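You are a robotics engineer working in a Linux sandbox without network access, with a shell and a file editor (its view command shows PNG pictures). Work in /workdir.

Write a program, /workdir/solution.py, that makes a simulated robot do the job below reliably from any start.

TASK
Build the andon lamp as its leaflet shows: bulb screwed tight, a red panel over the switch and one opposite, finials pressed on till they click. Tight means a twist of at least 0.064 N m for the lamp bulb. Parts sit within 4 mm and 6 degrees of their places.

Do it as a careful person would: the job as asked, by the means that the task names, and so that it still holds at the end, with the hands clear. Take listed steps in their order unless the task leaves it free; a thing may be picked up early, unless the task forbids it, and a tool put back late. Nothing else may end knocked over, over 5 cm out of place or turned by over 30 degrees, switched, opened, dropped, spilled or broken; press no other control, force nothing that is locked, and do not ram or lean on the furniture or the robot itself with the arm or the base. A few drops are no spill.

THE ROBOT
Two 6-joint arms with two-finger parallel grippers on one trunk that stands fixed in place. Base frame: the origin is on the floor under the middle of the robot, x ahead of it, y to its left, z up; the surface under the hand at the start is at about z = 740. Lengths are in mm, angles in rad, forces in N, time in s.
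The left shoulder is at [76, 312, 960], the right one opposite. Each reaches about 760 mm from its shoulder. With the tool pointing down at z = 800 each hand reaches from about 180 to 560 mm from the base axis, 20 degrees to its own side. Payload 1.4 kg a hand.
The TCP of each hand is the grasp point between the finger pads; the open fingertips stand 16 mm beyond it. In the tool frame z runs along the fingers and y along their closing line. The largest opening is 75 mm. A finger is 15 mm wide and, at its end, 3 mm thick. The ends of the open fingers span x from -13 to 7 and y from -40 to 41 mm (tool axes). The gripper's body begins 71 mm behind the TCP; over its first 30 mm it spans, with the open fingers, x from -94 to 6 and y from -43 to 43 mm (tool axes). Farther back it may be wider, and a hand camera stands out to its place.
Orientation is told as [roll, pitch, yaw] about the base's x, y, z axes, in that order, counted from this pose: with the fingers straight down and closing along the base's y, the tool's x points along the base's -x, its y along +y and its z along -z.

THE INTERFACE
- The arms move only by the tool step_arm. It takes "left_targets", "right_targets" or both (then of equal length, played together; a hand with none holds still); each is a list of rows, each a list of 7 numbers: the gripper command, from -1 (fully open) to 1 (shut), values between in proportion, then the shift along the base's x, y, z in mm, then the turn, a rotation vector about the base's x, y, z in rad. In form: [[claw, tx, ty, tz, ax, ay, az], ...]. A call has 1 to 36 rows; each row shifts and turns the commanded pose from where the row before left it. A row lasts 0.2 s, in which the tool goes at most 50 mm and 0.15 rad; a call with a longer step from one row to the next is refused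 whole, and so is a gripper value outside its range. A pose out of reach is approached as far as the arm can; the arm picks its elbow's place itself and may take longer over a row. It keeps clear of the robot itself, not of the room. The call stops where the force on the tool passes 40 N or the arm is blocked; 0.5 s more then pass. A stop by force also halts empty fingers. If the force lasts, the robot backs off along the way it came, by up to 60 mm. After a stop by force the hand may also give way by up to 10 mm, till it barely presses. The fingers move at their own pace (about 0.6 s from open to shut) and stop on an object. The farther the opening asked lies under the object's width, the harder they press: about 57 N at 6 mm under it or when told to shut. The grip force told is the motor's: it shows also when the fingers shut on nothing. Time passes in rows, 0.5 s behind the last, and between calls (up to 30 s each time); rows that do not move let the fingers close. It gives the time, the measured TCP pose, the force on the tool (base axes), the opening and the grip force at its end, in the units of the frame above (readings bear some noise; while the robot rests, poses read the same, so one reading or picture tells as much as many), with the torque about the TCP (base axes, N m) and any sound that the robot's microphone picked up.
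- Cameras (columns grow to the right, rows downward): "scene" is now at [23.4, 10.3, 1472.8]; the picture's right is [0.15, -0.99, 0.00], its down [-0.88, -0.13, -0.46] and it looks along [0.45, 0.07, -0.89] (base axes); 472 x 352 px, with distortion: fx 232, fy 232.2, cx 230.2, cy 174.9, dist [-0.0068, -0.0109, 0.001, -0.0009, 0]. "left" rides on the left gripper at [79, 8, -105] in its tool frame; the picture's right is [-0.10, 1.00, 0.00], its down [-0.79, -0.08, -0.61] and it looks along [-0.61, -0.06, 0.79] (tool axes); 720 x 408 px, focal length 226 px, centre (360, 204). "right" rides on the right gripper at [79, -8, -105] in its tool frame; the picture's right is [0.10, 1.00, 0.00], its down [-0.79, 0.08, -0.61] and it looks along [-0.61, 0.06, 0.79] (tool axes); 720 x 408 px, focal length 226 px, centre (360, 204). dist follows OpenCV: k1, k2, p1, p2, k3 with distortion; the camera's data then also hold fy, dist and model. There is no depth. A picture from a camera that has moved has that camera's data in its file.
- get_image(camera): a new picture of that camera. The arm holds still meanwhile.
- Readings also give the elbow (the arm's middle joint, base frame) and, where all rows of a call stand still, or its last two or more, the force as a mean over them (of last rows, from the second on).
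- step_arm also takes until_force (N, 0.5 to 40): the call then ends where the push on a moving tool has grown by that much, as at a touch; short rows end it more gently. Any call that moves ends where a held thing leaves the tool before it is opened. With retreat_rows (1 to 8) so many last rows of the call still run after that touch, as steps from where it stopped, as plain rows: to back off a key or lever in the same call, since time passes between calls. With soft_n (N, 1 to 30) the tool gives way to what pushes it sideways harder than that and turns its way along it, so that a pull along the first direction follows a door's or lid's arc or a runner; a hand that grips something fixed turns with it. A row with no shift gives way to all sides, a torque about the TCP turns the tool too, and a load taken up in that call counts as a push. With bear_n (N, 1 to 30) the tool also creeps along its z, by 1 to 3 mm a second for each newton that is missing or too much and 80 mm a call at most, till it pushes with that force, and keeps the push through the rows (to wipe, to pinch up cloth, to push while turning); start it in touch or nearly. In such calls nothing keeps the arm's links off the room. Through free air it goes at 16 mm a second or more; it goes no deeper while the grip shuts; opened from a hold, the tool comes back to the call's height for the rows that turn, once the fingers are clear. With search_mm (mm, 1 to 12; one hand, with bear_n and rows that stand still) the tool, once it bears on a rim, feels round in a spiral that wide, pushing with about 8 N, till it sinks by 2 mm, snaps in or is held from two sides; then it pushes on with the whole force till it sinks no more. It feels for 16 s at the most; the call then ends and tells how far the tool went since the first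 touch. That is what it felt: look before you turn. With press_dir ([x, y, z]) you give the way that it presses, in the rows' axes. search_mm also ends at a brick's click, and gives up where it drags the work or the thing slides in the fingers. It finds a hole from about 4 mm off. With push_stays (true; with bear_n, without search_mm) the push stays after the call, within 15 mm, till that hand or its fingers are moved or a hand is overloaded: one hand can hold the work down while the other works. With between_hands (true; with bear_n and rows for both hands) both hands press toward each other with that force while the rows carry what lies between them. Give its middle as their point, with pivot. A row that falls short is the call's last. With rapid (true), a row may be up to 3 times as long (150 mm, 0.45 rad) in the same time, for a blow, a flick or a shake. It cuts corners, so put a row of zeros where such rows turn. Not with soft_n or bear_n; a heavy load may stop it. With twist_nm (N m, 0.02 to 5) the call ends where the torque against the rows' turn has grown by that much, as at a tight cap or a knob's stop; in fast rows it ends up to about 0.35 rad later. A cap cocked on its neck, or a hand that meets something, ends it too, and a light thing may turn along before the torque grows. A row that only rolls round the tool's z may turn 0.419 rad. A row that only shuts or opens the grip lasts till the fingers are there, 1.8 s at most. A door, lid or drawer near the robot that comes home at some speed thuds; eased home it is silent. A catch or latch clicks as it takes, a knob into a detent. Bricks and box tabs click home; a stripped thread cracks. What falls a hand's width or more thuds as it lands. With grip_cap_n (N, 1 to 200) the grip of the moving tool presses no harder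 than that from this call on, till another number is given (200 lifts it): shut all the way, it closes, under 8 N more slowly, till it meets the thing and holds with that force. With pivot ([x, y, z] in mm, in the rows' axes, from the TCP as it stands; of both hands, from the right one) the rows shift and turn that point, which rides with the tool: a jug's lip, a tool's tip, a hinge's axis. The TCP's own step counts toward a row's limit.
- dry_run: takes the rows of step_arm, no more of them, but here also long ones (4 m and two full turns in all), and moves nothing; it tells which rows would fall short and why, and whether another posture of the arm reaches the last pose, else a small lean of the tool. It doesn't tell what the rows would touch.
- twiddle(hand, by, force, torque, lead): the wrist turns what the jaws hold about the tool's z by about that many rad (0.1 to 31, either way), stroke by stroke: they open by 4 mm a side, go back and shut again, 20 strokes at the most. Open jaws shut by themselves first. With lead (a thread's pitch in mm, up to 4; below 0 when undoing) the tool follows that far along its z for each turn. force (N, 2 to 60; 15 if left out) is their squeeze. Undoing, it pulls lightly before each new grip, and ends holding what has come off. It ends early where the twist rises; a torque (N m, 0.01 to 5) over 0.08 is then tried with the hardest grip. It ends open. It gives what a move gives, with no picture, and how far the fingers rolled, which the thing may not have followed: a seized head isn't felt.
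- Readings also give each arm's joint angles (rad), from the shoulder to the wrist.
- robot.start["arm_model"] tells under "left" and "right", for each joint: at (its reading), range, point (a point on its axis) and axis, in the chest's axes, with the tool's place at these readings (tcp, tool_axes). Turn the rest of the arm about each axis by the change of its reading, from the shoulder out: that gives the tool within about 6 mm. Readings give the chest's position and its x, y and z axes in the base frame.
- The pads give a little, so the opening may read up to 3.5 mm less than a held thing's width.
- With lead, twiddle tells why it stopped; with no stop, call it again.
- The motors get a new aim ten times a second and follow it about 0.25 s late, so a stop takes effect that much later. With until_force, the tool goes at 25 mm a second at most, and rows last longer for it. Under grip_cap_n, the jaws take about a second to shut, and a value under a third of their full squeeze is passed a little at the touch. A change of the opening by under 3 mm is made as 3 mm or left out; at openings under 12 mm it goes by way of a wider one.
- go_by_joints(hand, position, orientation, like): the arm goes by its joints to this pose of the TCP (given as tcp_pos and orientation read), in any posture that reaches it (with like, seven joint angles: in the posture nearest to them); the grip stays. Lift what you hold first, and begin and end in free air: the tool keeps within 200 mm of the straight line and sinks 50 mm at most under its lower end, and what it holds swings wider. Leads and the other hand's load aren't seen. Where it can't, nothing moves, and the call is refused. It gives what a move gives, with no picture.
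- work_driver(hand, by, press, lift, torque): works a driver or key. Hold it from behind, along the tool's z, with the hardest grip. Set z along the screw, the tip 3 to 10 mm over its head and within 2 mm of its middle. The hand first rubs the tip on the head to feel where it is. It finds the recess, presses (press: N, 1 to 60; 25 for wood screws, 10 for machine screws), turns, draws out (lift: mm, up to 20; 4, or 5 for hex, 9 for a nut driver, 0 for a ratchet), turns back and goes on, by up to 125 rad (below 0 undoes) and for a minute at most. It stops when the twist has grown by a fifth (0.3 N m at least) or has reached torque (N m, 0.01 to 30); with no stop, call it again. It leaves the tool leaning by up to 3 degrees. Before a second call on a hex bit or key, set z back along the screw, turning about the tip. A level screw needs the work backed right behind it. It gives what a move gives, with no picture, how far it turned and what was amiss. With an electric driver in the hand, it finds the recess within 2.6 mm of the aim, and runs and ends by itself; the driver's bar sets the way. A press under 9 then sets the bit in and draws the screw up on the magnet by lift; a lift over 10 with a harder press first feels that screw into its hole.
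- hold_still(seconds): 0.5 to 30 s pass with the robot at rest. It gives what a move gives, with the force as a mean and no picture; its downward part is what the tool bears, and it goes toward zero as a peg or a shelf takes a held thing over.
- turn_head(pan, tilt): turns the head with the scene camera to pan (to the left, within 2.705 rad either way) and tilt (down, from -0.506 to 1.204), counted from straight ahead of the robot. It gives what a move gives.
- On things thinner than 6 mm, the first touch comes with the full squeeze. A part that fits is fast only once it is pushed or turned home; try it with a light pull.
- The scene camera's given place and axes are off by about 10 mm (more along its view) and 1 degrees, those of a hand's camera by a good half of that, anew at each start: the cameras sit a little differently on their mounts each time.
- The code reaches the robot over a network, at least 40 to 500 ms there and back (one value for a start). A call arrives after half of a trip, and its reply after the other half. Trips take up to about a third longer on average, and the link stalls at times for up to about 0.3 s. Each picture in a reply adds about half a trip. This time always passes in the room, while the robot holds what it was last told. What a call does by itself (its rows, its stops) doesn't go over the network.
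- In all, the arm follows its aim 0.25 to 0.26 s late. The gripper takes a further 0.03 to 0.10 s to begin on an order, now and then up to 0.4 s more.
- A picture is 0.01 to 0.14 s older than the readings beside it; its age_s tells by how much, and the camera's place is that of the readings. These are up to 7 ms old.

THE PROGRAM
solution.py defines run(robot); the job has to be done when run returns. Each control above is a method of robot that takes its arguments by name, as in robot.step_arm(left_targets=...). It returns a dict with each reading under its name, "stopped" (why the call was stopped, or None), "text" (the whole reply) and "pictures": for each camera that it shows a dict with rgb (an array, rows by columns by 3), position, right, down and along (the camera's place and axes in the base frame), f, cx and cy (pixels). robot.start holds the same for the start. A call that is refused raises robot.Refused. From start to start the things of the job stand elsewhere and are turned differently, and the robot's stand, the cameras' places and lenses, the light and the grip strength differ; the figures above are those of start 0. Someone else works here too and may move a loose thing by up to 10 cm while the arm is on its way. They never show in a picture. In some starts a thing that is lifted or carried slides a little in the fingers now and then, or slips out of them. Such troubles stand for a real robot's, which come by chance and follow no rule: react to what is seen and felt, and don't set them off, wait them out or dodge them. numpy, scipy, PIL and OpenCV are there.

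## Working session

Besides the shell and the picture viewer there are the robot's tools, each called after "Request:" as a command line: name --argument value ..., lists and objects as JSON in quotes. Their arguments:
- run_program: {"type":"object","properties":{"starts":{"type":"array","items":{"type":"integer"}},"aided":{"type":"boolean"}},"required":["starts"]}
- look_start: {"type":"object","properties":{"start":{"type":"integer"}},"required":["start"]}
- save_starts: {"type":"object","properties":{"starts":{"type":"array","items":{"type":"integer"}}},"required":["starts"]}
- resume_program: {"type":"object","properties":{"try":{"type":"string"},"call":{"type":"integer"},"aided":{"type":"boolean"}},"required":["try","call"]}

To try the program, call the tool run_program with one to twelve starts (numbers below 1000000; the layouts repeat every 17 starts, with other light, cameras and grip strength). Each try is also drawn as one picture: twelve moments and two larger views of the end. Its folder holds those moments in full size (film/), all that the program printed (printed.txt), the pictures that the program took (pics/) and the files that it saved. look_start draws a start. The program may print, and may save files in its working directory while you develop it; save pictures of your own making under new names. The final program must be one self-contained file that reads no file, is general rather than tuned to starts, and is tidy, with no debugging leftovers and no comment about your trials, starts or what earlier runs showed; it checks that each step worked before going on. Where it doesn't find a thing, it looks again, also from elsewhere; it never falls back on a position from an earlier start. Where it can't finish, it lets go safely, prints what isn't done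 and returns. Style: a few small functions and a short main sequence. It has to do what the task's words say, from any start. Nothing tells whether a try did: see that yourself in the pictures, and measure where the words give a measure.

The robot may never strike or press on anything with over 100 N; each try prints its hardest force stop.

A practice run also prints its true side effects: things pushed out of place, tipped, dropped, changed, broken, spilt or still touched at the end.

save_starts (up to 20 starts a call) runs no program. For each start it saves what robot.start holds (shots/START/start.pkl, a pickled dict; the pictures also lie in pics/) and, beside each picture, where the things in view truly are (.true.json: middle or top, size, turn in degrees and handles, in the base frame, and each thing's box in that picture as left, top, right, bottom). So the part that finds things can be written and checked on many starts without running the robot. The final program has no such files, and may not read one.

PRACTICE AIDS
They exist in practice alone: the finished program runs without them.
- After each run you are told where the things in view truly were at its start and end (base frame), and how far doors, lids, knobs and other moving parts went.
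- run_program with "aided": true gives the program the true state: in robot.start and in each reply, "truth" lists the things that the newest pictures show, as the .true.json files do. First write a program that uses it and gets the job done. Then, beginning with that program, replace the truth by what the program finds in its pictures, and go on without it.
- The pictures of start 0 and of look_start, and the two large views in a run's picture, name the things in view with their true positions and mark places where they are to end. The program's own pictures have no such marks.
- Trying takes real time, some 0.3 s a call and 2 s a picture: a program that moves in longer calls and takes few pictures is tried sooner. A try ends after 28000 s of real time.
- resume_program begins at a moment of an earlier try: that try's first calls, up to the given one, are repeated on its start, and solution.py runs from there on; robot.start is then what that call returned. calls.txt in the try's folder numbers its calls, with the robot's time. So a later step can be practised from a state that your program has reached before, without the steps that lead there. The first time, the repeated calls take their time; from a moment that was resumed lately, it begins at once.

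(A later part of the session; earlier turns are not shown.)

View /workdir/v/ends.png

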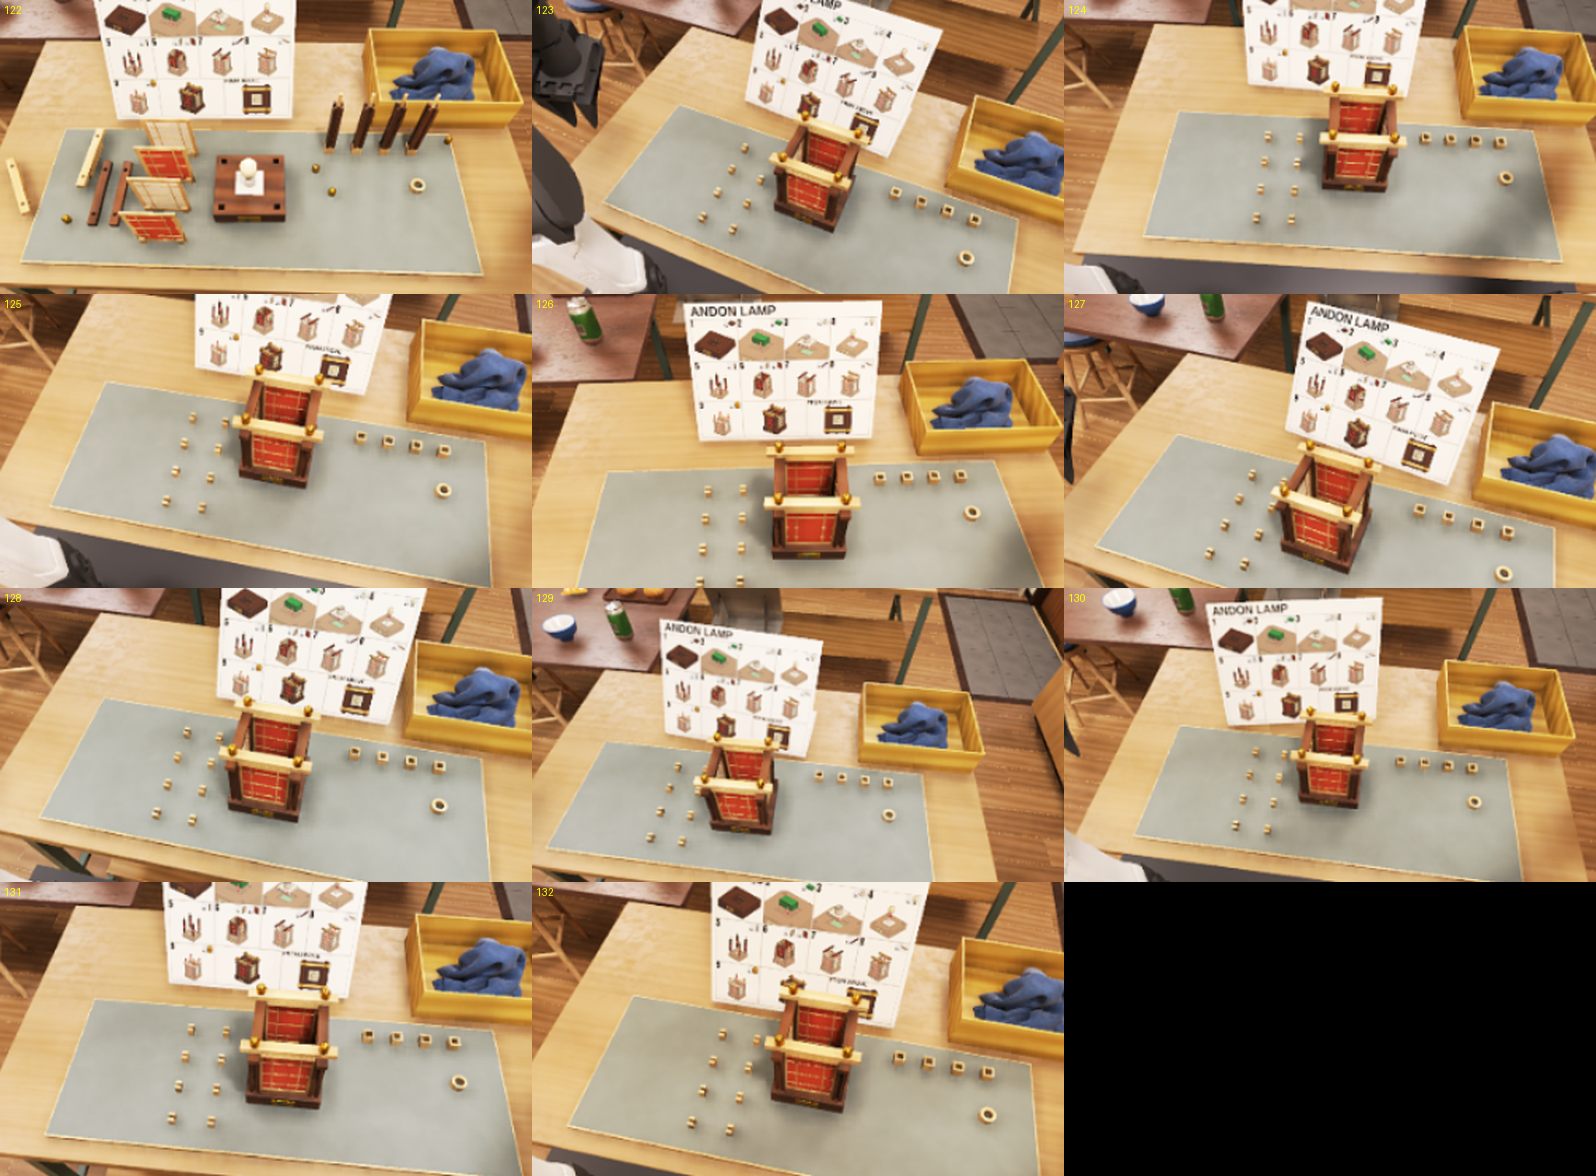

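```bash
cd /workdir && ls runs/035_start122/pics | grep png | tr '\n' ' ' | cut -c1-1800; echo; ls runs/035_start121/pics | grep png | tail -n 40 | tr '\n' ' '; cat runs/035_start121/pics/$(ls runs/035_start121/pics | grep json | tail -n 1); cat mont.py | head -30; cat src/i_detect.py
```

```text
000_left.png 000_right.png 000_scene.png 002_left.png 005_right.png 006_scene.png 009_left.png 013_right.png 016_right.png 018_right.png 021_right.png 025_left.png 029_right.png 033_left.png 037_left.png 040_left.png 043_left.png 046_left.png 049_left.png 052_left.png 056_left.png 059_left.png 062_left.png 064_left.png 067_left.png 069_left.png 072_left.png 074_left.png 078_left.png 080_left.png 083_left.png 085_left.png 089_right.png 091_right.png 094_right.png 096_right.png 100_left.png 108_left.png 115_left.png 117_left.png 120_left.png 130_left.png 133_right.png 141_right.png 150_right.png 152_right.png 160_right.png 169_right.png 172_right.png 174_right.png 177_right.png 179_right.png 181_right.png 187_right.png 189_right.png 191_right.png 193_right.png 197_right.png 203_right.png 213_right.png 215_right.png 217_right.png 219_right.png 222_right.png 224_right.png 227_left.png 229_left.png 231_left.png 233_left.png 235_left.png 238_left.png 240_left.png 242_left.png 244_left.png 247_right.png 250_right.png 253_left.png 256_left.png 258_left.png 260_left.png 263_left.png 266_right.png 268_right.png 271_left.png 273_left.png 276_left.png 278_left.png 280_left.png 282_left.png 284_left.png 286_left.png 288_left.png 292_right.png 295_left.png 297_left.png 300_right.png 302_right.png 306_left.png 308_left.png 310_left.png 312_left.png 315_right.png 317_right.png 319_right.png 323_left.png 325_left.png 327_left.png 330_right.png 332_right.png 335_left.png 339_right.png 342_left.png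 344_left.png 346_left.png 348_left.png 350_left.png 352_left.png 356_right.png 358_right.png 361_left.png 363_left.png 365_left.png 367_left.png 369_left.png 371_left.png 374_left.png 377_right.png 379_right.png 381_right.png 383_right.png 385_right.png 387_right.png 390_left.png 393_left.png 3

313_left.png 315_left.png 325_left.png 333_left.png 342_left.png 350_left.png 359_left.png 367_left.png 375_left.png 382_left.png 386_right.png 393_right.png 402_right.png 404_right.png 411_right.png 421_right.png 423_right.png 430_right.png 440_right.png 442_right.png 448_right.png 456_right.png 458_right.png 465_right.png 467_right.png 481_right.png 483_right.png 486_left.png 492_left.png 494_left.png 502_left.png 504_left.png 511_left.png 513_left.png 515_left.png 527_left.png 529_left.png 539_left.png 541_left.png 543_left.png {"position": [416.4, 176.9, 994.9], "right": [0.9922, -0.0819, 0.0943], "down": [-0.0562, 0.3813, 0.9227], "along": [-0.1115, -0.9208, 0.3737], "f": 226.4, "cx": 360.0, "cy": 204.0, "age_s": 0.023}import sys
from PIL import Image, ImageDraw
def mont(files,out,cols=2,scale=1.0,rot=False,crop=None):
    ims=[]
    for f in files:
        im=Image.open(f).convert('RGB')
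        if crop: im=im.crop(crop)
        if rot: im=im.rotate(180)
        if scale!=1: im=im.resize((int(im.width*scale),int(im.height*scale)),Image.LANCZOS)
        ImageDraw.Draw(im).text((3,3),f.split('/')[-1],fill=(0,255,255))
        ims.append(im)
    w=max(i.width for i in ims);h=max(i.height for i in ims)
    W=Image.new('RGB',(w*cols,h*((len(ims)+cols-1)//cols)))
    for k,i in enumerate(ims): W.paste(i,((k%cols)*w,(k//cols)*h))
    W.save(out)
if __name__=='__main__':
    import argparse
    a=argparse.ArgumentParser(); a.add_argument('f',nargs='+'); a.add_argument('-c',type=int,default=2); a.add_argument('-s',type=float,default=1); a.add_argument('-r',action='store_true'); a.add_argument('-o',default='v/a.png'); a.add_argument('-k',type=int,nargs=4)
    a=a.parse_args(); mont(a.f,a.o,a.c,a.s,a.r,a.k)


# ---------------------------------------------------------------- finding loose parts

UPRIGHT, ON_SIDE, ON_END, UPSIDE_DOWN = (pose(turn=np.pi / 2 * t) for t in (0 * X, X, Y, 2 * X))
# For each kind of part: its main material, and the ways in which it can lie.
LOOKS = {
    "battery": ("green", [UPRIGHT, pose(turn=0.55 * X), ON_SIDE, ON_END]),
    "holder": ("white", [UPRIGHT, ON_SIDE, UPSIDE_DOWN]),
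    "bulb": ("glass", [ON_END, pose(turn=2.1 * Y)]),
    "plain rail": ("dark", [UPRIGHT, ON_SIDE]),
    "lipped rail": ("light", [UPRIGHT, ON_SIDE, UPSIDE_DOWN]),
    "finial": ("brass", [UPRIGHT, ON_END]),
    "post": ("post", [ON_END]),
    "red panel": ("red", [ON_SIDE]),
    "cream panel": ("cream", [ON_SIDE]),
}
ROUND, REVERSIBLE = ("bulb", "finial"), ("battery", "plain rail")
HUES = np.array([[1, -1, 0], [0, -1, 1], [1 / 3, 1 / 3, 1 / 3]], np.float32).T
WARMTH = np.array([0.025, -0.045, -0.04])
SURE, LIKELY, POSSIBLE = 0.42, 0.3, 0.15
LYING_FLAT = np.array([3, 3, 0.3, 0.005, 0.005, 0.12])
LYING_ASLANT = np.array([3, 3, 3, 0.12, 0.12, 0.12])


def coarse_grid(view):
    return np.mgrid[2:view.size[1]:4, 2:view.size[0]:4][::-1].transpose(1, 2, 0)


def mask(view, bodies):
    """For every fourth pixel, the depth up to which a part would show apart from the bodies, and their material."""
    uv = coarse_grid(view)
    depth, _, material, _ = view.cast(bodies, uv.reshape(-1, 2))
    low = apply(view.pose, view.rays(uv.reshape(-1, 2)) * depth[:, None])[:, 2] < 1
    floor = low & np.isin(material, [MATERIAL[name] for name in ("felt", "table", "light")])
    depth = np.where(floor, depth + 25, depth - 45).reshape(uv.shape[:2])
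    return cv2.erode(depth, np.ones((2, 2))), material.reshape(uv.shape[:2])


def study(bench, view):
    """Prepares a picture for finding parts: masks what stands there anyway, and takes colours against the felt."""
    view.open, material = mask(view, view.sees(bench.bodies(bench.loose())) + view.others)
    view.depth = view.open
    colour, usual = np.log(view.smooth(0.7) + 25), LOG_COLOUR[MATERIAL["felt"]]
    felt = colour[2::4, 2::4][material == MATERIAL["felt"]]
    felt = np.percentile(felt, 55, axis=0) if len(felt) > 50 else usual
    view.tint = (colour - felt.astype(np.float32)) @ HUES
    view.palette = (np.minimum(LOG_COLOUR - usual + felt, np.log(275)) - felt) @ HUES
    return view


def likeness(view, tint, material):
    """How much colours look like a material, from 0 to 1, in plain light, in glare or in light thrown back by wood."""
    mean = view.palette[MATERIAL[material]]
    glare = 0.25 * (view.palette[MATERIAL["white"]] - mean)
    spread = [0.04, 0.04, 0.12 if mean[2] > 0 else 0.22] + np.array([0.2, 0.2, 0.1]) * abs(mean)
    cover = np.diag(spread ** 2) + np.outer(glare, glare) + np.outer(WARMTH, WARMTH)
    off = (tint - (mean + 0.3 * glare).astype(np.float32)) @ np.linalg.cholesky(inv(cover)).astype(np.float32)
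    return 1 / (1 + np.einsum("...i,...i", off, off) / 6) ** 2


def probe(view, points):
    """Colours at points[n, m] of the world, and the weight of each: zero where it is hidden."""
    seen = apply(inv(view.pose).astype(np.float32), points.astype(np.float32))
    uv = view.project(seen).astype(np.float32)
    cell = (uv / 4).astype(int)
    depth = view.depth[cell[..., 1].clip(0, len(view.depth) - 1), cell[..., 0].clip(0, view.depth.shape[1] - 1)]
    z = np.maximum(seen[..., 2], 1)
    weight = (view.holds(uv) & (z > 30) & (z < depth)) * np.minimum(view.f / z, 1.5)
    return np.concatenate([cv2.remap(view.tint, rows, None, cv2.INTER_LINEAR)
                           for rows in np.array_split(uv, len(uv) // 30000 + 1)]), weight


def resting(kind, rest):
    """A part lying on z = 0 in one of its ways."""
    T = LOOKS[kind][1][rest]
    return raised(T, -apply(T, SHAPES[kind].points)[:, 2].min())


@functools.cache
def stencil(kind, rest):
    """Points of a part just inside and just outside its outline as seen from above; of a round part, from the side."""
    T = ON_END if kind in ROUND else LOOKS[kind][1][rest]
    above = View(dict(f=9000, cx=100.5, cy=100.5, rgb=np.zeros((201, 201, 3)),
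                      right=X, down=-Y, along=-Z, position=9000 * Z))
    uv = np.mgrid[:201, :201][::-1].reshape(2, -1).T
    depth = above.cast([(SHAPES[kind], inv(above.pose) @ T)], uv)[0].reshape(201, 201)
    inset = cv2.distanceTransform((depth < 9100).astype(np.uint8), cv2.DIST_L2, 5)
    ring = cv2.findContours((inset > 3).astype(np.uint8), cv2.RETR_EXTERNAL, cv2.CHAIN_APPROX_NONE)[0][0][:, 0]
    count = 12 + len(ring) // 16
    u, v = ring[np.arange(count) * len(ring) // count].T
    dv, du = np.gradient(cv2.GaussianBlur(inset, (0, 0), 1.5))
    inside = np.c_[u - 100, 100 - v, (9000 - depth[v, u]) * (kind not in ROUND)]
    outside = inside + 7 * unit(np.c_[-du[v, u], dv[v, u], np.zeros(count)])
    return apply(inv(T), inside), apply(inv(T), outside)


def stencil_scores(kind, rest, poses, views):
    """How well the pictures show a part's colour inside its outline and another outside, at each pose."""
    inside, outside = stencil(kind, rest)
    axes, places = poses[:, :3, :3].transpose(0, 2, 1).copy(), poses[:, None, :3, 3]
    score, total = 0, 0.5 * len(inside)
    for view in views:
        if kind in ROUND:
            axes[:, 1] = unit(np.cross(axes[:, 2], places[:, 0] - view.pose[:3, 3]))
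        (a, weight), (b, _) = probe(view, inside @ axes + places), probe(view, outside @ axes + places)
        contrast, like = np.sqrt(np.einsum("...i,...i", a - b, a - b)), likeness(view, a, LOOKS[kind][0])
        if kind == "bulb":
            like = np.where(inside[:, 2] < -12, 0.3 + 0.5 * likeness(view, a, "steel"), like)
        score += (weight * like * contrast / (contrast + 0.15)).sum(1)
        total += weight.sum(1)
    return score / total


def proposals(kind, views, places):
    """Likely poses of a kind of part near the places, the best first, each with its way of lying."""
    material, rests = LOOKS[kind]
    round_about = 16 * np.array([0 * X, X, Y, -X, -Y])
    salience, total = 0, 0.5
    for view in views:
        tint, weight = probe(view, places[:, None] + round_about)
        contrast = norm(tint[:, 1:] - tint[:, :1], axis=2).max(1)
        salience += weight[:, 0] * likeness(view, tint[:, 0], material) * contrast / (contrast + 0.15)
        total += weight[:, 0]
    chance = (salience / total) ** 4 + 1e-12
    found = []
    for rest in range(len(rests)):
        T, inside = resting(kind, rest), stencil(kind, rest)[0]
        n = 300 * len(inside) if len(places) > 5000 else 80 * len(inside)
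        poses = spin(2, RANDOM.uniform(0, 2 * np.pi, n)) @ T
        anchors = apply_each(poses, inside[RANDOM.integers(len(inside), size=n)] * RANDOM.uniform(0.6, 1, (n, 1)))
        poses[:, :2, 3] += (places[RANDOM.choice(len(places), n, p=chance / chance.sum())] - anchors)[:, :2]
        poses[:, 2, 3] += ground(poses[:, :3, 3])
        size = norm(inside, axis=1).max()
        for jitter in (1.0, 0.7, 0.4, 0.25, 0):
            scores = stencil_scores(kind, rest, poses, views)
            best = distinct(poses, scores, 0.3 * size, 16 if jitter else 8)
            poses, scores = poses[best], scores[best]
            if jitter:
                poses = np.concatenate([poses, jittered(np.repeat(poses, 40, axis=0), size, jitter)])
        found += [(score, rest, T) for score, T in zip(scores, poses)]
    return sorted(found, key=lambda item: -item[0])


def distinct(poses, scores, apart, count):
    """Indices of the best poses that differ in place or heading."""
    marks = np.c_[poses[:, :3, 3] / apart, 0.8 * poses[:, :2, 2], 0.02 * apart * poses[:, :2, 0]]
    scores, chosen = scores.copy(), []
    while len(chosen) < count and scores.max() >= 0:
        chosen.append(scores.argmax())
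        scores[norm(marks - marks[chosen[-1]], axis=1) < 1] = -1
    return chosen


def jittered(poses, size, scale):
    steps = RANDOM.normal(0, scale, (len(poses), 6))
    turns = Rotation.from_rotvec(steps[:, 3:] * [3, 3, 6] / max(size, 20)).as_matrix()
    out = poses.copy()
    out[:, :3, :3] = turns @ poses[:, :3, :3]
    out[:, :3, 3] += steps[:, :3] * [3, 3, 2]
    out[:, :2, 3] += poses[:, :2, 0] * RANDOM.normal(0, scale * size / 8, (len(poses), 1))
    return out


def fitted(kind, T, spread, views, bodies):
    """A part fitted to pictures from a first guess, with the share of its outline that they confirm.

    Each picture after the first may lie a little off, as the cameras' places are not known exactly.
    """
    def model(x):
        shifts = np.r_[0, 0, x[6:]].reshape(-1, 2)
        return [[(SHAPES[kind], pose([*shift, 0]) @ inv(view.pose) @ nudged(T, x[:6]))]
                for view, shift in zip(views, shifts)]

    cover = block_diag(np.diag(spread ** 2) if spread.ndim == 1 else spread, 0.4 * np.eye(2 * len(views) - 2))
    fit = Fit(views, model, [view.sees(bodies) + view.others for view in views], cover, 3.0)
    unsure = fit.unsure()
    blurs = [blur for blur in (6, 3.5, 2) if blur < 0.6 * unsure] + [1.2]
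    part = Thing(kind, nudged(T, fit.search(blurs, 60 + 60 * len(blurs)).refine().x[:6]))
    part.share, part.length = (value[0] for value in fit.support())
    part.merit = 0.6 * part.share
    return part


def level(kind, rest, T):
    """The pose near T in which a part lies flat on the board or the table."""
    flat = resting(kind, rest)
    turn = T @ inv(flat)
    flat = pose([*T[:2, 3], 0], np.arctan2(turn[1, 0] - turn[0, 1], turn[0, 0] + turn[1, 1]) * Z) @ flat
    points = apply(flat, skin(SHAPES[kind], 6))
    return raised(flat, np.percentile(ground(points[points[:, 2] < 2.5]), 60))


def settled(kind, rest, T, views, bodies):
    """The better of two fits: lying flat on the board or the table, or lying aslant."""
    flat, aslant = (fitted(kind, *guess, views, bodies)
                    for guess in ((level(kind, rest, T), LYING_FLAT), (T, LYING_ASLANT)))
    flat.share += 0.04 + 1.5 / norm(SHAPES[kind].points, axis=1).max()
    part = max(flat, aslant, key=lambda part: part.share)
    part.merit = part.share * np.sqrt(0.03 + stencil_scores(kind, rest, part.pose[None], views)[0])
    part.rest = rest
    part.flat = part is flat  #dbg
    if kind in REVERSIBLE and part.pose[2, 2] < -0.3:
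        part.pose = part.pose @ UPSIDE_DOWN
    return part


def detect(bench, kind, views, places, hint=None):
    """The likeliest part of this kind that the pictures show near the places and that is not known yet."""
    bodies = bench.bodies()
    known, loose = Obstacles(bodies), [(t.shape, t.pose) for t in bench.loose()]
    for view in views:
        view.depth = np.minimum(view.open, mask(view, view.sees(loose))[0]) if loose else view.open
    places = places[known.gaps(places) > 3]
    guesses = proposals(kind, views, places) if len(places) else []
    if hint:
        guesses.insert(0, (guesses[0][0] if guesses else 0, hint.rest, hint.pose))
    found, reach = None, 6 + 0.4 * norm(SHAPES[kind].points, axis=1).max()
    for _ in range(5):
        if not guesses or found and (found.merit > SURE or guesses[0][0] < 0.1):
            break
        place = guesses[0][2][:3, 3]
        here = [g for g in guesses if norm(g[2][:3, 3] - place) < reach]
        guesses = [g for g in guesses if norm(g[2][:3, 3] - place) >= reach]
        best = sorted(views, key=lambda view: -probe(view, place[None, None] + 8 * np.eye(3))[1].sum())[:3]
        parts = [settled(kind, rest, T, best, bodies) for score, rest, T in here[:6] if score >= 0.65 * here[0][0]]
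        parts = [part for part in parts if known.gaps(part.pose[None, :3, 3])[0] > 0]
        found = max(parts + [found] * bool(found), key=lambda part: part.merit, default=None)
    return found
```

```bash
cd /workdir/runs/035_start121/pics && python ../../../mont.py 486_left.png 492_left.png 494_left.png 502_left.png 504_left.png 511_left.png 515_left.png 527_left.png 529_left.png 539_left.png 541_left.png 543_left.png -c 3 -s 0.7 -r -o /workdir/v/a.png; cd ../../035_start122/pics; python ../../../mont.py 203_right.png 213_right.png 215_right.png 217_right.png 219_right.png 222_right.png 224_right.png 227_left.png 229_left.png -c 3 -s 0.7 -r -o /workdir/v/b.png; tail -n 75 ../../035_start121/calls.txt | awk '{printf "%s:%s:%s ", $1,$2,substr($4,1,1)}'
```

```text
425:1510.6:s 426:1513.8:s 427:1515.0:s 428:1516.2:s 429:1519.2:s 430:1519.4:g 431:1526.1:s 432:1526.3:g 433:1536.6:s 434:1542.6:s 435:1542.8:g 436:1547.3:s 437:1549.9:s 438:1551.0:s 439:1552.8:s 440:1559.7:s 441:1560.0:g 442:1563.6:s 443:1563.8:g 444:1567.4:s 445:1570.0:s 446:1578.0:s 447:1579.0:s 448:1581.1:s 449:1585.1:s 450:1585.4:g 451:1589.2:s 452:1589.5:g 453:1593.4:s 454:1596.0:s 455:1603.9:s 456:1604.9:s 457:1607.4:s 458:1612.9:s 459:1613.1:g 460:1617.0:s 461:1617.2:g 462:1621.0:s 463:1621.3:g 464:1624.7:s 465:1627.3:s 466:1635.3:s 467:1638.2:s 468:1644.5:s 469:1650.1:s 470:1654.9:s 471:1656.1:s 472:1659.8:s 473:1664.0:s 474:1664.3:g 475:1668.2:s 476:1668.4:g 477:1672.1:s 478:1680.1:s 479:1683.1:s 480:1689.5:s 481:1694.3:s 482:1699.1:s 483:1700.2:s 484:1704.3:s 485:1708.5:s 486:1708.7:g 487:1712.3:s 488:1712.5:g 489:1716.3:s 490:1716.6:g 491:1720.5:s 492:1723.0:s 493:1731.0:s 494:1734.2:s 495:1739.7:s 496:1744.5:s 497:1749.2:s 498:1750.4:s 499:1754.8:s 
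```

View /workdir/v/a.png

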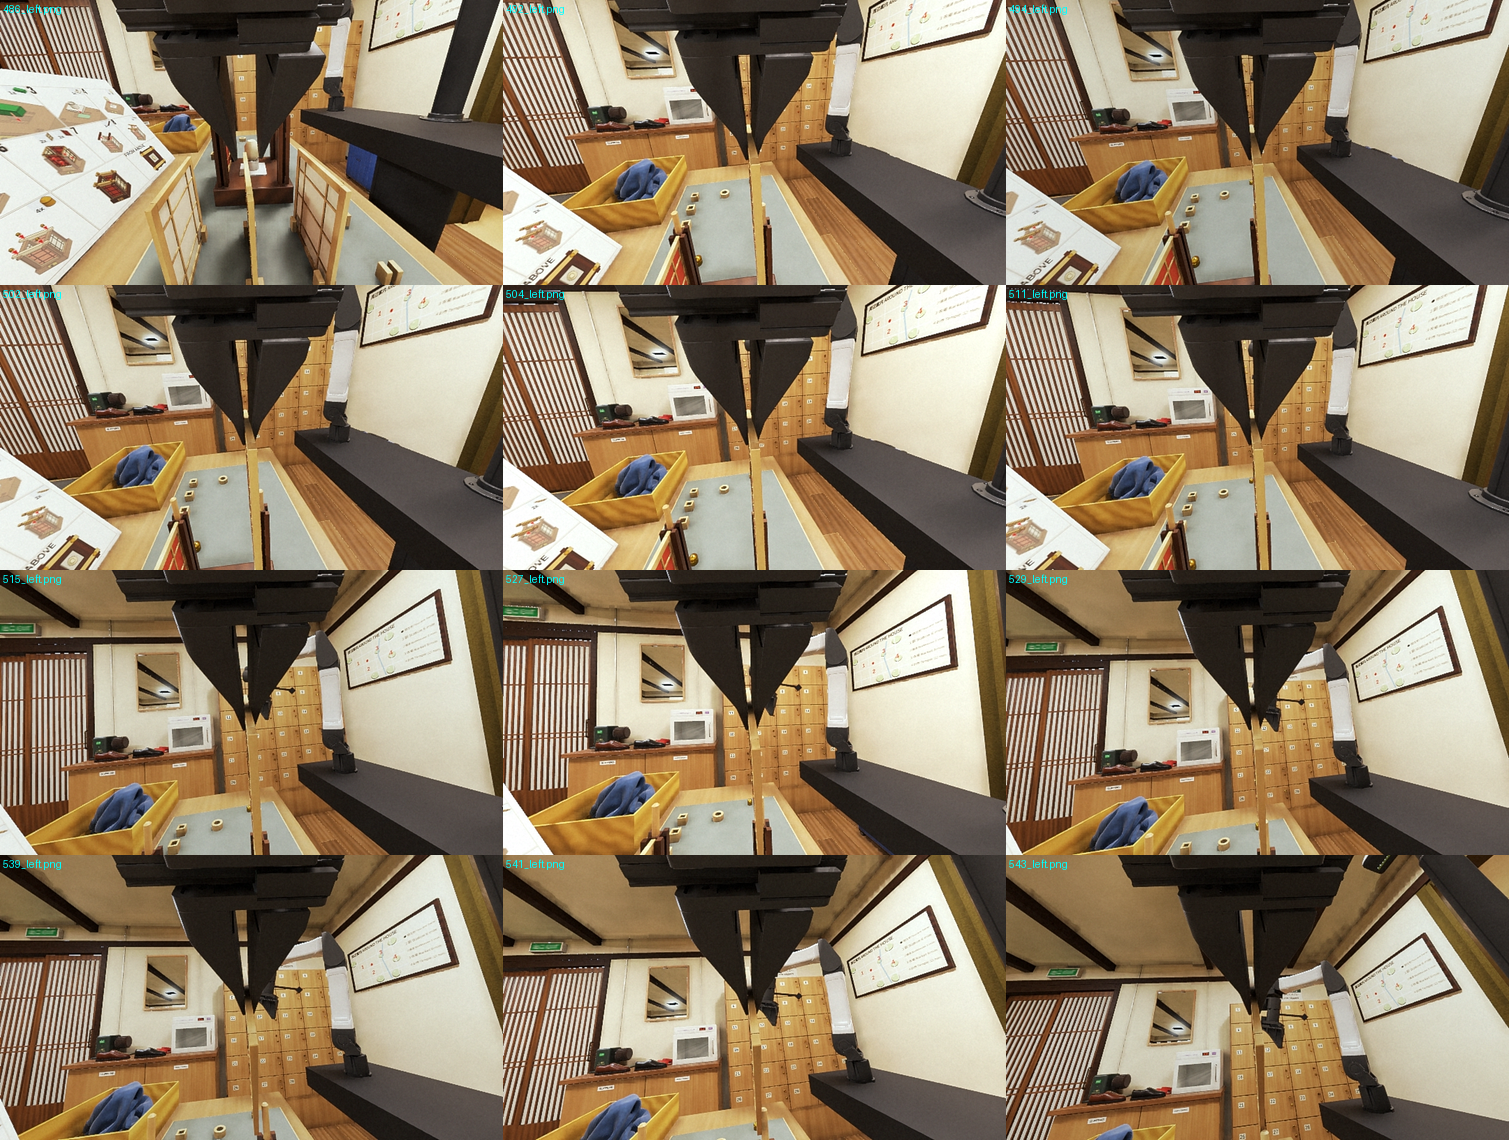

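View /workdir/v/b.png

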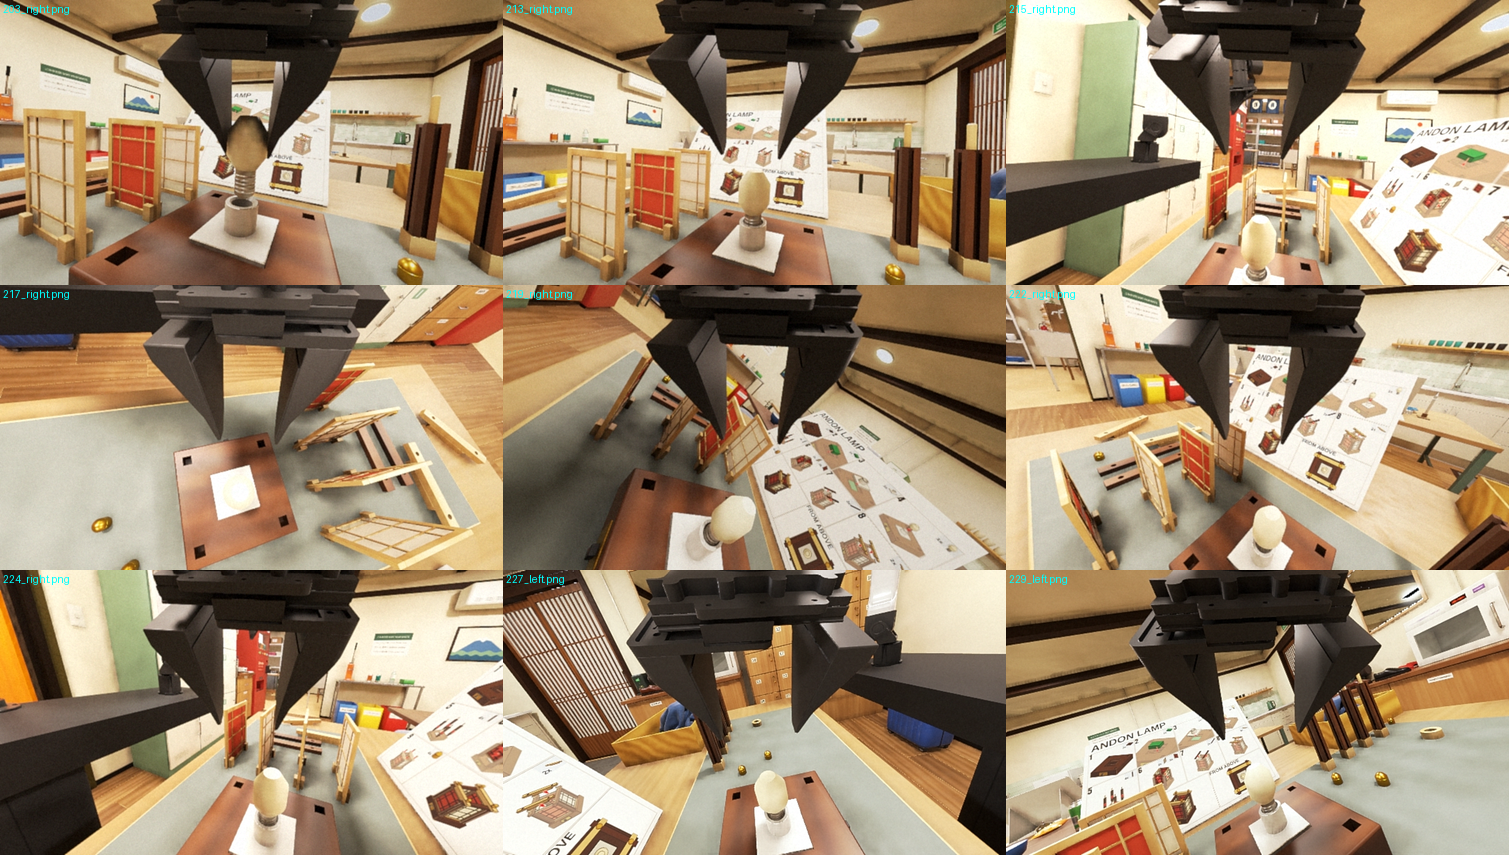

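```bash
cd /workdir && cat src/c_vision.py; cat src/b_parts.py; cat dev.py | cut -c1-200
```

```text
# ---------------------------------------------------------------- fitting models to pictures

class View:
    """One picture, with the pose of the camera that took it."""

    def __init__(self, picture):
        self.f, self.centre = picture["f"], np.array([picture["cx"], picture["cy"]]) - 0.5
        self.rgb = picture["rgb"]
        if "dist" in picture:
            K = np.array([[self.f, 0, self.centre[0]], [0, self.f, self.centre[1]], [0, 0, 1]])
            self.rgb = cv2.undistort(self.rgb, K, np.array(picture["dist"]))
        self.size = np.array(self.rgb.shape[1::-1])
        self.told = frame(*(unit(np.array(picture[k])) for k in ("right", "down", "along")),
                          picture["position"])
        self.pose = self.told

    @functools.lru_cache(18)
    def smooth(self, sigma):
        return cv2.GaussianBlur(self.rgb.astype(np.float32), (0, 0), sigma)

    def sample(self, uv, sigma=0.6):
        """Colours at the pixels uv[rows, columns]."""
        uv = uv.astype(np.float32)
        return cv2.remap(self.smooth(sigma), uv[..., 0], uv[..., 1], cv2.INTER_LINEAR,
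                         borderMode=cv2.BORDER_REPLICATE)

    def sees(self, bodies):
        """The bodies of the world in the camera's frame."""
        world = inv(self.pose)
        return [(shape, world @ T) for shape, T in bodies]

    def project(self, p):
        return self.centre + self.f * p[..., :2] / np.maximum(p[..., 2:], 1.0)

    def rays(self, uv):
        return np.c_[(uv - self.centre) / self.f, np.ones(len(uv))]

    def holds(self, uv, border=3):
        return ((uv > border) & (uv < self.size - 1 - border)).all(-1)

    def cast(self, bodies, uv):
        """Depth, body, material and normal of what each pixel shows.

        bodies lists (shape, pose in the camera's frame).
        """
        planes = np.concatenate([s.planes_at(T) for s, T in bodies]).astype(np.float32)
        corners = np.concatenate([apply(T, s.corners) for s, T in bodies])
        owner = np.concatenate([np.full(len(s.planes), i) for i, (s, _) in enumerate(bodies)])
        materials = np.concatenate([s.material for s, _ in bodies])
        seen, ahead = self.project(corners), corners[..., 2] > 1
        low = np.where(ahead.all(1)[:, None], seen.min(1), -np.inf)
        high = np.where(ahead.all(1)[:, None], seen.max(1), np.inf)
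        u, v = uv[:, :1], uv[:, 1:]
        ray, solid = np.nonzero((u > low[:, 0]) & (u < high[:, 0]) & (v > low[:, 1])
                                & (v < high[:, 1]) & ahead.any(1))
        p = planes[solid]
        slope = (p[..., :3] @ self.rays(uv).astype(np.float32)[ray, :, None])[..., 0] + 1e-12
        reach = -p[..., 3] / slope
        entry = np.where(slope < 0, reach, -1e9)
        near = entry.max(1)
        hits = np.flatnonzero((near < np.where(slope > 0, reach, 1e9).min(1)) & (near > 1))
        hits = hits[np.argsort(-near[hits])]
        depth, body = np.full(len(uv), 1e4), np.full(len(uv), -1)
        material, normal = np.zeros(len(uv), int), np.zeros((len(uv), 3))
        depth[ray[hits]], body[ray[hits]] = near[hits], owner[solid[hits]]
        material[ray[hits]] = materials[solid[hits]]
        normal[ray[hits]] = p[hits, entry[hits].argmax(1), :3]
        return depth, body, material, normal


def edge_points(view, shape, T, spacing):
    """Points along the edges of a body that face the camera, with the edges' directions."""
    a, b = apply(T, shape.edges[:, 0]), apply(T, shape.edges[:, 1])
    normals = shape.edges[:, 2:] @ T[:3, :3].T
    facing = np.einsum("ijk,ik->ij", normals, a) < 0
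    sharp = (normals[:, 0] * normals[:, 1]).sum(1) < 0.6
    wanted = (facing[:, 0] != facing[:, 1]) | (facing.all(1) & sharp)
    pixels = norm(np.cross(b - a, unit(a + b)), axis=1) * view.f / np.maximum(norm(a + b, axis=1) / 2, 50)
    total = np.cumsum(np.minimum(pixels, 600) * wanted)
    marks = np.arange(spacing / 2, total[-1], spacing)
    edge = np.searchsorted(total, marks)
    along = (total[edge] - marks) / np.minimum(pixels, 600)[edge]
    start, span = shape.edges[edge, 0], shape.edges[edge, 1] - shape.edges[edge, 0]
    return start + along[:, None] * span, unit(span)


class Outline:
    """The visible edge points of some bodies in a view, with the colour step expected at each."""

    def __init__(self, view, bodies, others, spacing):
        self.view = view
        found = [edge_points(view, shape, T, spacing) for shape, T in bodies]
        body = np.concatenate([np.full(len(p), i) for i, (p, _) in enumerate(found)])
        local = np.concatenate([p for p, _ in found])
        point = np.concatenate([apply(T, p) for (_, T), (p, _) in zip(bodies, found)])
        way = np.concatenate([d @ T[:3, :3].T for (_, T), (_, d) in zip(bodies, found)])
        uv = view.project(point)
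        normal = unit(view.project(point + 0.1 * way) - uv) @ [[0, 1], [-1, 0]]
        keep = np.flatnonzero(view.holds(uv) & (point[:, 2] > 20))
        offsets = np.array([-1.6, -0.1, 0.1, 1.6])[:, None, None]
        probes = (uv[keep] + offsets * normal[keep]).reshape(-1, 2)
        depth, owner, material, face = (a.reshape(4, len(keep), *a.shape[1:])
                                        for a in view.cast(bodies + others, probes))
        up = inv(view.pose)[:3, 2]
        colour = LOG_COLOUR[material] + np.where(owner < 0, 0, 0.35 * (face @ up - 1))[..., None]
        step, at_edge = colour[3] - colour[0], colour[2] - colour[1]
        z = point[keep, 2]
        own = ((owner[1:3] == body[keep]) & (abs(depth[1:3] - z) < 1 + 0.01 * z)).any(0)
        own &= depth[1:3].min(0) > z - 1 - 0.01 * z
        jump = abs(depth[2] - depth[1]) > 4 + 0.02 * z
        fold = (face[1] * face[2]).sum(1) < 0.6
        good = own & ((norm(at_edge, axis=1) > 0.15) | jump | fold) & (norm(step - at_edge, axis=1) < 0.65)
        good &= (material[[0, 3]] != MATERIAL["black"]).any(0)
        backdrop = (owner[[0, 3]] < 0).any(0)
        self.signed = (norm(step, axis=1) > np.where(backdrop, 0.9, 0.3))[good]
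        shadow = 0.8 * (owner[3] == body[keep]) - 0.8 * (owner[0] == body[keep])
        self.steps = unit(np.array([step, step + shadow[:, None]])[:, good])
        self.weight = np.where(norm(step, axis=1) > 0.3, 1.0, np.where(backdrop, 0.6, 0.3))[good]
        keep = keep[good]
        self.body, self.local, self.normal = body[keep], local[keep], normal[keep]

    def __len__(self):
        return len(self.body)

    def pixels(self, poses):
        T = np.array(poses)[self.body]
        return self.view.project(np.einsum("nij,nj->ni", T[:, :3, :3], self.local) + T[:, :3, 3])

    def contrast(self, before, after):
        """How much the colours on the two sides of each point look like its edge, with or without a shadow."""
        step = np.log((after + 25) / (before + 25))
        along = np.maximum(*(np.einsum("nkc,nc->nk", step, expected) for expected in self.steps))
        size = np.sqrt(np.einsum("nkc,nkc->nk", step, step))
        return np.where(self.signed[:, None], np.maximum(along, 0), size)

    def scores(self, uv, sigma):
        """Edge scores from 0 to 1 at trial pixels uv[point, trial]."""
        reach = max(1.0, sigma) * self.normal[:, None]
        c = self.contrast(self.view.sample(uv - reach, sigma), self.view.sample(uv + reach, sigma))
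        return c / (c + 0.25)

    def measure(self, uv, reach):
        """Offset along the normal to the nearest good edge, and the trust in it."""
        s = np.arange(-reach - 1.5, reach + 1.51, 0.25)
        line = uv[:, None] + s[:, None] * self.normal[:, None]
        side = self.normal[:, None, ::-1] * [1, -1]
        colours = sum(self.view.sample(line + k * side) for k in (-1, 0, 1)) / 3
        before, after, s = colours[:, :-6], colours[:, 6:], s[3:-3]
        contrast = self.contrast(before, after)
        slope = norm(after - before, axis=2) * (contrast > 0.02)
        peak = (slope[:, 1:-1] >= slope[:, :-2]) & (slope[:, 1:-1] > slope[:, 2:])
        merit = peak * np.sqrt(contrast[:, 1:-1]) * np.exp(-0.5 * (s[1:-1] / (0.7 * reach)) ** 2)
        i, k = np.arange(len(uv)), merit.argmax(1) + 1
        low, mid, high = slope[i, k - 1], slope[i, k], slope[i, k + 1]
        offset = s[k] + 0.125 * np.clip((high - low) / (2 * mid - low - high + 1e-6), -1, 1)
        trust = np.clip((contrast[i, k] - 0.04) / 0.2, 0, 1) * (merit.max(1) > 0)
        return offset, trust


class Fit:
    """Fits the numbers x of a model to pictures, given a normal prior about zero.

    model(x) gives, for each view, the (shape, pose in the camera's frame) to be
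    matched; others holds what may hide them or lie behind them.  faith tells how
    much each body counts in the fine fit.
    """

    def __init__(self, views, model, others, sigma, spacing=4.0, faith=None):
        self.views, self.model, self.others, self.spacing = views, model, others, spacing
        self.faith = np.ones(99) if faith is None else np.array(faith)
        sigma = np.array(sigma, float)
        self.root = np.diag(sigma) if sigma.ndim == 1 else np.linalg.cholesky(sigma)
        self.y = np.zeros(len(sigma))
        self.information = np.eye(len(sigma))

    @property
    def x(self):
        return self.root @ self.y

    @property
    def covariance(self):
        return self.root @ inv(self.information) @ self.root.T

    def trace(self, spacing):
        outlines = [Outline(view, bodies, others, spacing)
                    for view, bodies, others in zip(self.views, self.model(self.x), self.others)]
        self.outlines = outlines
        return sum(map(len, outlines)) > 3

    def pixels(self, y):
        return [o.pixels([T for _, T in bodies])
                for o, bodies in zip(self.outlines, self.model(self.root @ y))]

    def linearised(self):
        """For each view that shows something: outline, pixels and their derivatives."""
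        uv = self.pixels(self.y)
        moved = [self.pixels(self.y + 0.01 * e) for e in np.eye(len(self.y))]
        return [(o, uv[i], np.stack([100 * (m[i] - uv[i]) for m in moved], -1))
                for i, o in enumerate(self.outlines) if len(o)]

    def search(self, blurs=(3.0, 2.0, 1.2), trials=400, spread=1.0):
        """Coarse alignment by sampling, from blurred to sharp."""
        cover = np.eye(len(self.y)) * spread ** 2
        for sigma in blurs:
            if not self.trace(2 * self.spacing):
                break
            terms, mean = self.linearised(), np.zeros(len(self.y))
            total = sum(o.weight.sum() for o, _, _ in terms)
            for _ in range(3):
                steps = RANDOM.multivariate_normal(mean, cover, trials)
                steps[0] = mean
                score = sum(o.weight @ o.scores(uv[:, None] + (J @ steps.T).transpose(0, 2, 1), sigma)
                            for o, uv, J in terms) / total
                best = steps[np.argsort(0.003 * ((self.y + steps) ** 2).sum(1) - score)[:trials // 20]]
                mean = best[:trials // 60].mean(0)
                cover = 0.3 * cover + (best - mean).T @ (best - mean) / len(best)
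            self.y = self.y + mean
        return self

    def unsure(self):
        """By about how many pixels the prior leaves the outlines open."""
        if not self.trace(3 * self.spacing):
            return 0
        return np.percentile(np.concatenate([norm(J, axis=(1, 2)) for _, _, J in self.linearised()]), 80)

    def align(self):
        """Searches as widely as the prior asks for, then refines."""
        unsure = self.unsure()
        blurs = [blur for blur in (8, 5, 3, 2, 1.2) if blur < 0.8 * unsure]
        return self.search(blurs, 900 if unsure > 8 else 300).refine()

    def refine(self, reaches=(3.0, 2.0, 1.5)):
        """Robust least squares on the edges found near the model's own."""
        for reach in reaches:
            if not self.trace(self.spacing):
                break
            terms = self.linearised()
            J = np.concatenate([np.einsum("ni,nik->nk", o.normal, D) for o, _, D in terms])
            offset, trust = np.concatenate([o.measure(uv, reach) for o, uv, _ in terms], axis=1)
            trust = trust * np.concatenate([
                self.faith[o.body] * o.weight / np.sqrt(1 + np.bincount(o.body)[o.body] / 60) for o, _, _ in terms])
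            step = np.zeros(len(self.y))
            for scale in reach * np.array([0.6, 0.4, 0.3, 0.3]):
                w = trust / (1 + ((offset - J @ step) / scale) ** 2) ** 2 / 0.7 ** 2
                self.information = np.eye(len(step)) + J.T @ (w[:, None] * J)
                step = np.linalg.solve(self.information, J.T @ (w * offset) - self.y)
            self.y = self.y + step
        return self

    def support(self):
        """For each body: the share of its visible outline that the pictures confirm, and its length."""
        self.trace(self.spacing)
        count = len(self.model(self.x)[0])
        found, total = np.zeros(count), np.zeros(count)
        for o, uv in zip(self.outlines, self.pixels(self.y)):
            if len(o):
                offset, trust = o.measure(uv, 2.0)
                found += np.bincount(o.body, o.weight * trust * np.exp(-(offset / 0.9) ** 2), count)
                total += np.bincount(o.body, o.weight, count)
        return found / (total + 2), total * self.spacing


# ---------------------------------------------------------------- the kit and the gripper

CORNERS = list(itertools.product((1, -1), repeat=2))
BASE_TOP, RECESS_FLOOR, POCKET_FLOOR, TABLE_TOP = 35.3, 29.7, 13.2, -11.0
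FELT = (-206.0, 124.8), (-445.5, 445.5)
STANDS = [(75, -170 - 60 * k) for k in range(4)]
RACKS = [(-157 + 70 * k, 170) for k in range(4)]
RING = (-19.6, -350.2)


def rim(material, outer, inner, z):
    """A square frame round a rectangular hole."""
    solids = []
    for s in (1, -1):
        solids += box(material, sorted((s * inner[0] / 2, s * outer / 2)), outer, z)
        solids += box(material, inner[0], sorted((s * inner[1] / 2, s * outer / 2)), z)
    return solids


def base_solids():
    solids = rim("dark", 142.5, (57, 57), (0, BASE_TOP)) + rim("post", 57, (30.6, 46.4), (0, RECESS_FLOOR))
    solids += box("post", 30.6, 46.4, (0, POCKET_FLOOR)) + box("yellow", (-71.8, -71.25), 44, (7, 26))
    for a, b in CORNERS:
        solids += placed(box("hole", 11.9, 11.9, (-1, 0.02)), pose([55 * a, 55 * b, BASE_TOP]))
    return solids


def stand_solids():
    solids = []
    for stand in STANDS:
        solids += placed(box("light", 21.2, 21.2, (0, 18.6)), pose([*stand, 0]))
    for (x, y), (a, b) in itertools.product(RACKS, CORNERS):
        solids += placed(box("light", 5.0, 11.6, (0, 19.3)), pose([x + 4.6 * a, y + 38 * b, 0]))
    return solids + lathe("light", [(30.4, 0), (30.4, 14)], RING) + lathe("post", [(17, 13), (17, 14.02)], RING)


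def post_solids():
    solids = box("post", 11, 11, (-88, -67.6)) + box("groove", 9.6, 9.6, (-67.6, 56.5))
    for a, b in CORNERS:
        solids += placed(box("post", 6.7, 6.7, (-67.6, 56.5)), pose([5.9 * a, 5.9 * b, 0]))
    return solids + lathe("light", [(7, 56.5), (7, 88)])


def rail_solids(material, low):
    holes = [lathe("hole", [(8.1, low - 0.02), (8.1, low + 11.02)], (x, 0))[0] for x in (55, -55)]
    return box(material, 156, 18.2, (low, low + 11)) + holes


def finger_solids(side, carriage):
    """A finger with its pad in the plane y = 0, on the side of y with the given sign."""
    bend = [(5.4, 0, -10), (5.4, 7.7, -10), (-28.5, 7.7, -10), (-28.5, 0.7, -10)]
    tip = [(5.7, 0, 16), (5.7, 2.7, 16), (-6.4, 2.7, 16), (-6.4, 0, 16)]
    root = [(9, 4, -62.1), (9, 22.7, -62.1), (-60, 23.2, -62.1), (-78.2, 4.8, -62.1), (5.5, 23.3, -46.9)]
    solids = [("black", np.array(bend + tip, float)), ("black", np.array(bend + root, float))]
    if carriage:
        solids += box("black", (-62.4, 5.6), (4, 23.8), (-66.7, -62.1))
        solids += box("black", (-12, 5.6), (-34.8, 4), (-66.7, -62.1))
        solids += box("black", (-12, 3.6), (-34.8, -5), (-74, -66.7))
    return placed(solids, np.diag([1, side, 1, 1]))


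def palm_solids(side):
    outline = [(-8, -38.1), (-8, 42.7), (-46, -38.2), (-46, 38), (-80, -36), (-80, 36)]
    plate = np.array([(x, y, z) for x, y in outline for z in (-84, -78.5)])
    solids = box("black", (-22, -1.7), (-37, 43.6), (-78.5, -70.8)) + [("black", plate)]
    return placed(solids, np.diag([1, side, 1, 1]))


MOTOR = Shape(lathe("black", [(62, -190), (62, -85)], (-44, 0)))
HEEL = Shape(box("black", (-104, -70), 86, (-101, -71)))
BRACKET = Shape(box("black", (-15, 70), 40, (-140, -105)) + box("black", (62, 104), 56, (-138, -93)))
SHAPES = {
    "table": Shape(box("table", (-300, 400), 1500, (-60, TABLE_TOP))),
    "board": Shape(box("felt", *FELT, (-1, 0)) + box("light", (-209.4, 128.2), 897.8, (TABLE_TOP, -2))),
    "stands": Shape(stand_solids()),
    "base": Shape(base_solids()),
    "bin": Shape(box("yellow", (154, 390), (-581, -274), (TABLE_TOP, 70))),
    "leaflet": Shape(placed(box("white", 2, 422.5, (0, 304.5)), pose(turn=0.51 * Y))),
    "battery": Shape(box("green", 45.2, 29.6, 16.2)),
    "holder": Shape(box("white", 55.6, 55.6, (-15.0, -7.2)) + lathe("white", [(26, -7.2), (26, 14.8)])
                    + lathe("post", [(17.2, 14), (17.2, 14.82)])),
    "bulb": Shape(lathe("steel", [(10.4, -32), (14.4, -28), (14.4, -13.5)])
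                  + lathe("glass", [(13.8, -13.5), (32, 0.6), (32, 19.8), (16, 31.6)])),
    "post": Shape(post_solids()),
    "red panel": Shape(box("light", 99, 4, 124) + box("red", 83, 4.04, 108)),
    "cream panel": Shape(box("light", 99, 4, 124) + box("cream", 83, 4.04, 108)),
    "plain rail": Shape(rail_solids("dark", -5.5)),
    "lipped rail": Shape(rail_solids("light", 0) + box("light", 89, 18.2, (-11, 0))),
    "finial": Shape(lathe("brass", [(15.6, -9.1), (15.6, 2), (14, 4.8), (9.6, 7.7), (1, 9.2)])
                    + lathe("hole", [(7.6, -9.12), (7.6, -8)])),
}
import glob,json,pickle,time,sys,os
for _f in sorted(glob.glob('/workdir/src/[a-y]_*.py')): exec(compile(open(_f).read(),_f,'exec'))
from lv import load,sheet,zoom
np.set_printoptions(precision=2,suppress=True,linewidth=200)
def overlay(view,bodies,others=(),s=2,box_=None,gamma=.8,flip=True,spacing=4):
    im=cv2.resize((255*(view.rgb/255.)**gamma).astype(np.uint8),None,fx=s,fy=s,interpolation=cv2.INTER_CUBIC)
    o=Outline(view,list(bodies),list(others),spacing)
    if len(o):
        uv=o.pixels([T for _,T in bodies]); off,tr=o.measure(uv,2.)
        for p,f,t,w in zip(uv,off,tr,o.weight):
            c=(0,255,255) if (abs(f)<.8 and t>.3) else (255,0,255)
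            q=(p+.5)*s-.5
            cv2.circle(im,(int(q[0]*16),int(q[1]*16)),int((16 if w>.5 else 8)*max(1,s/3)),c,-1,cv2.LINE_AA,4)
    if flip and view.size[0]>700: im=np.ascontiguousarray(im[::-1,::-1])
    if box_ is not None: im=im[int(box_[1]*s):int(box_[3]*s),int(box_[0]*s):int(box_[2]*s)]
    return im
def truth_pose(t): return pose(t['centre'],[0,0,np.radians(t['yaw'])])
```

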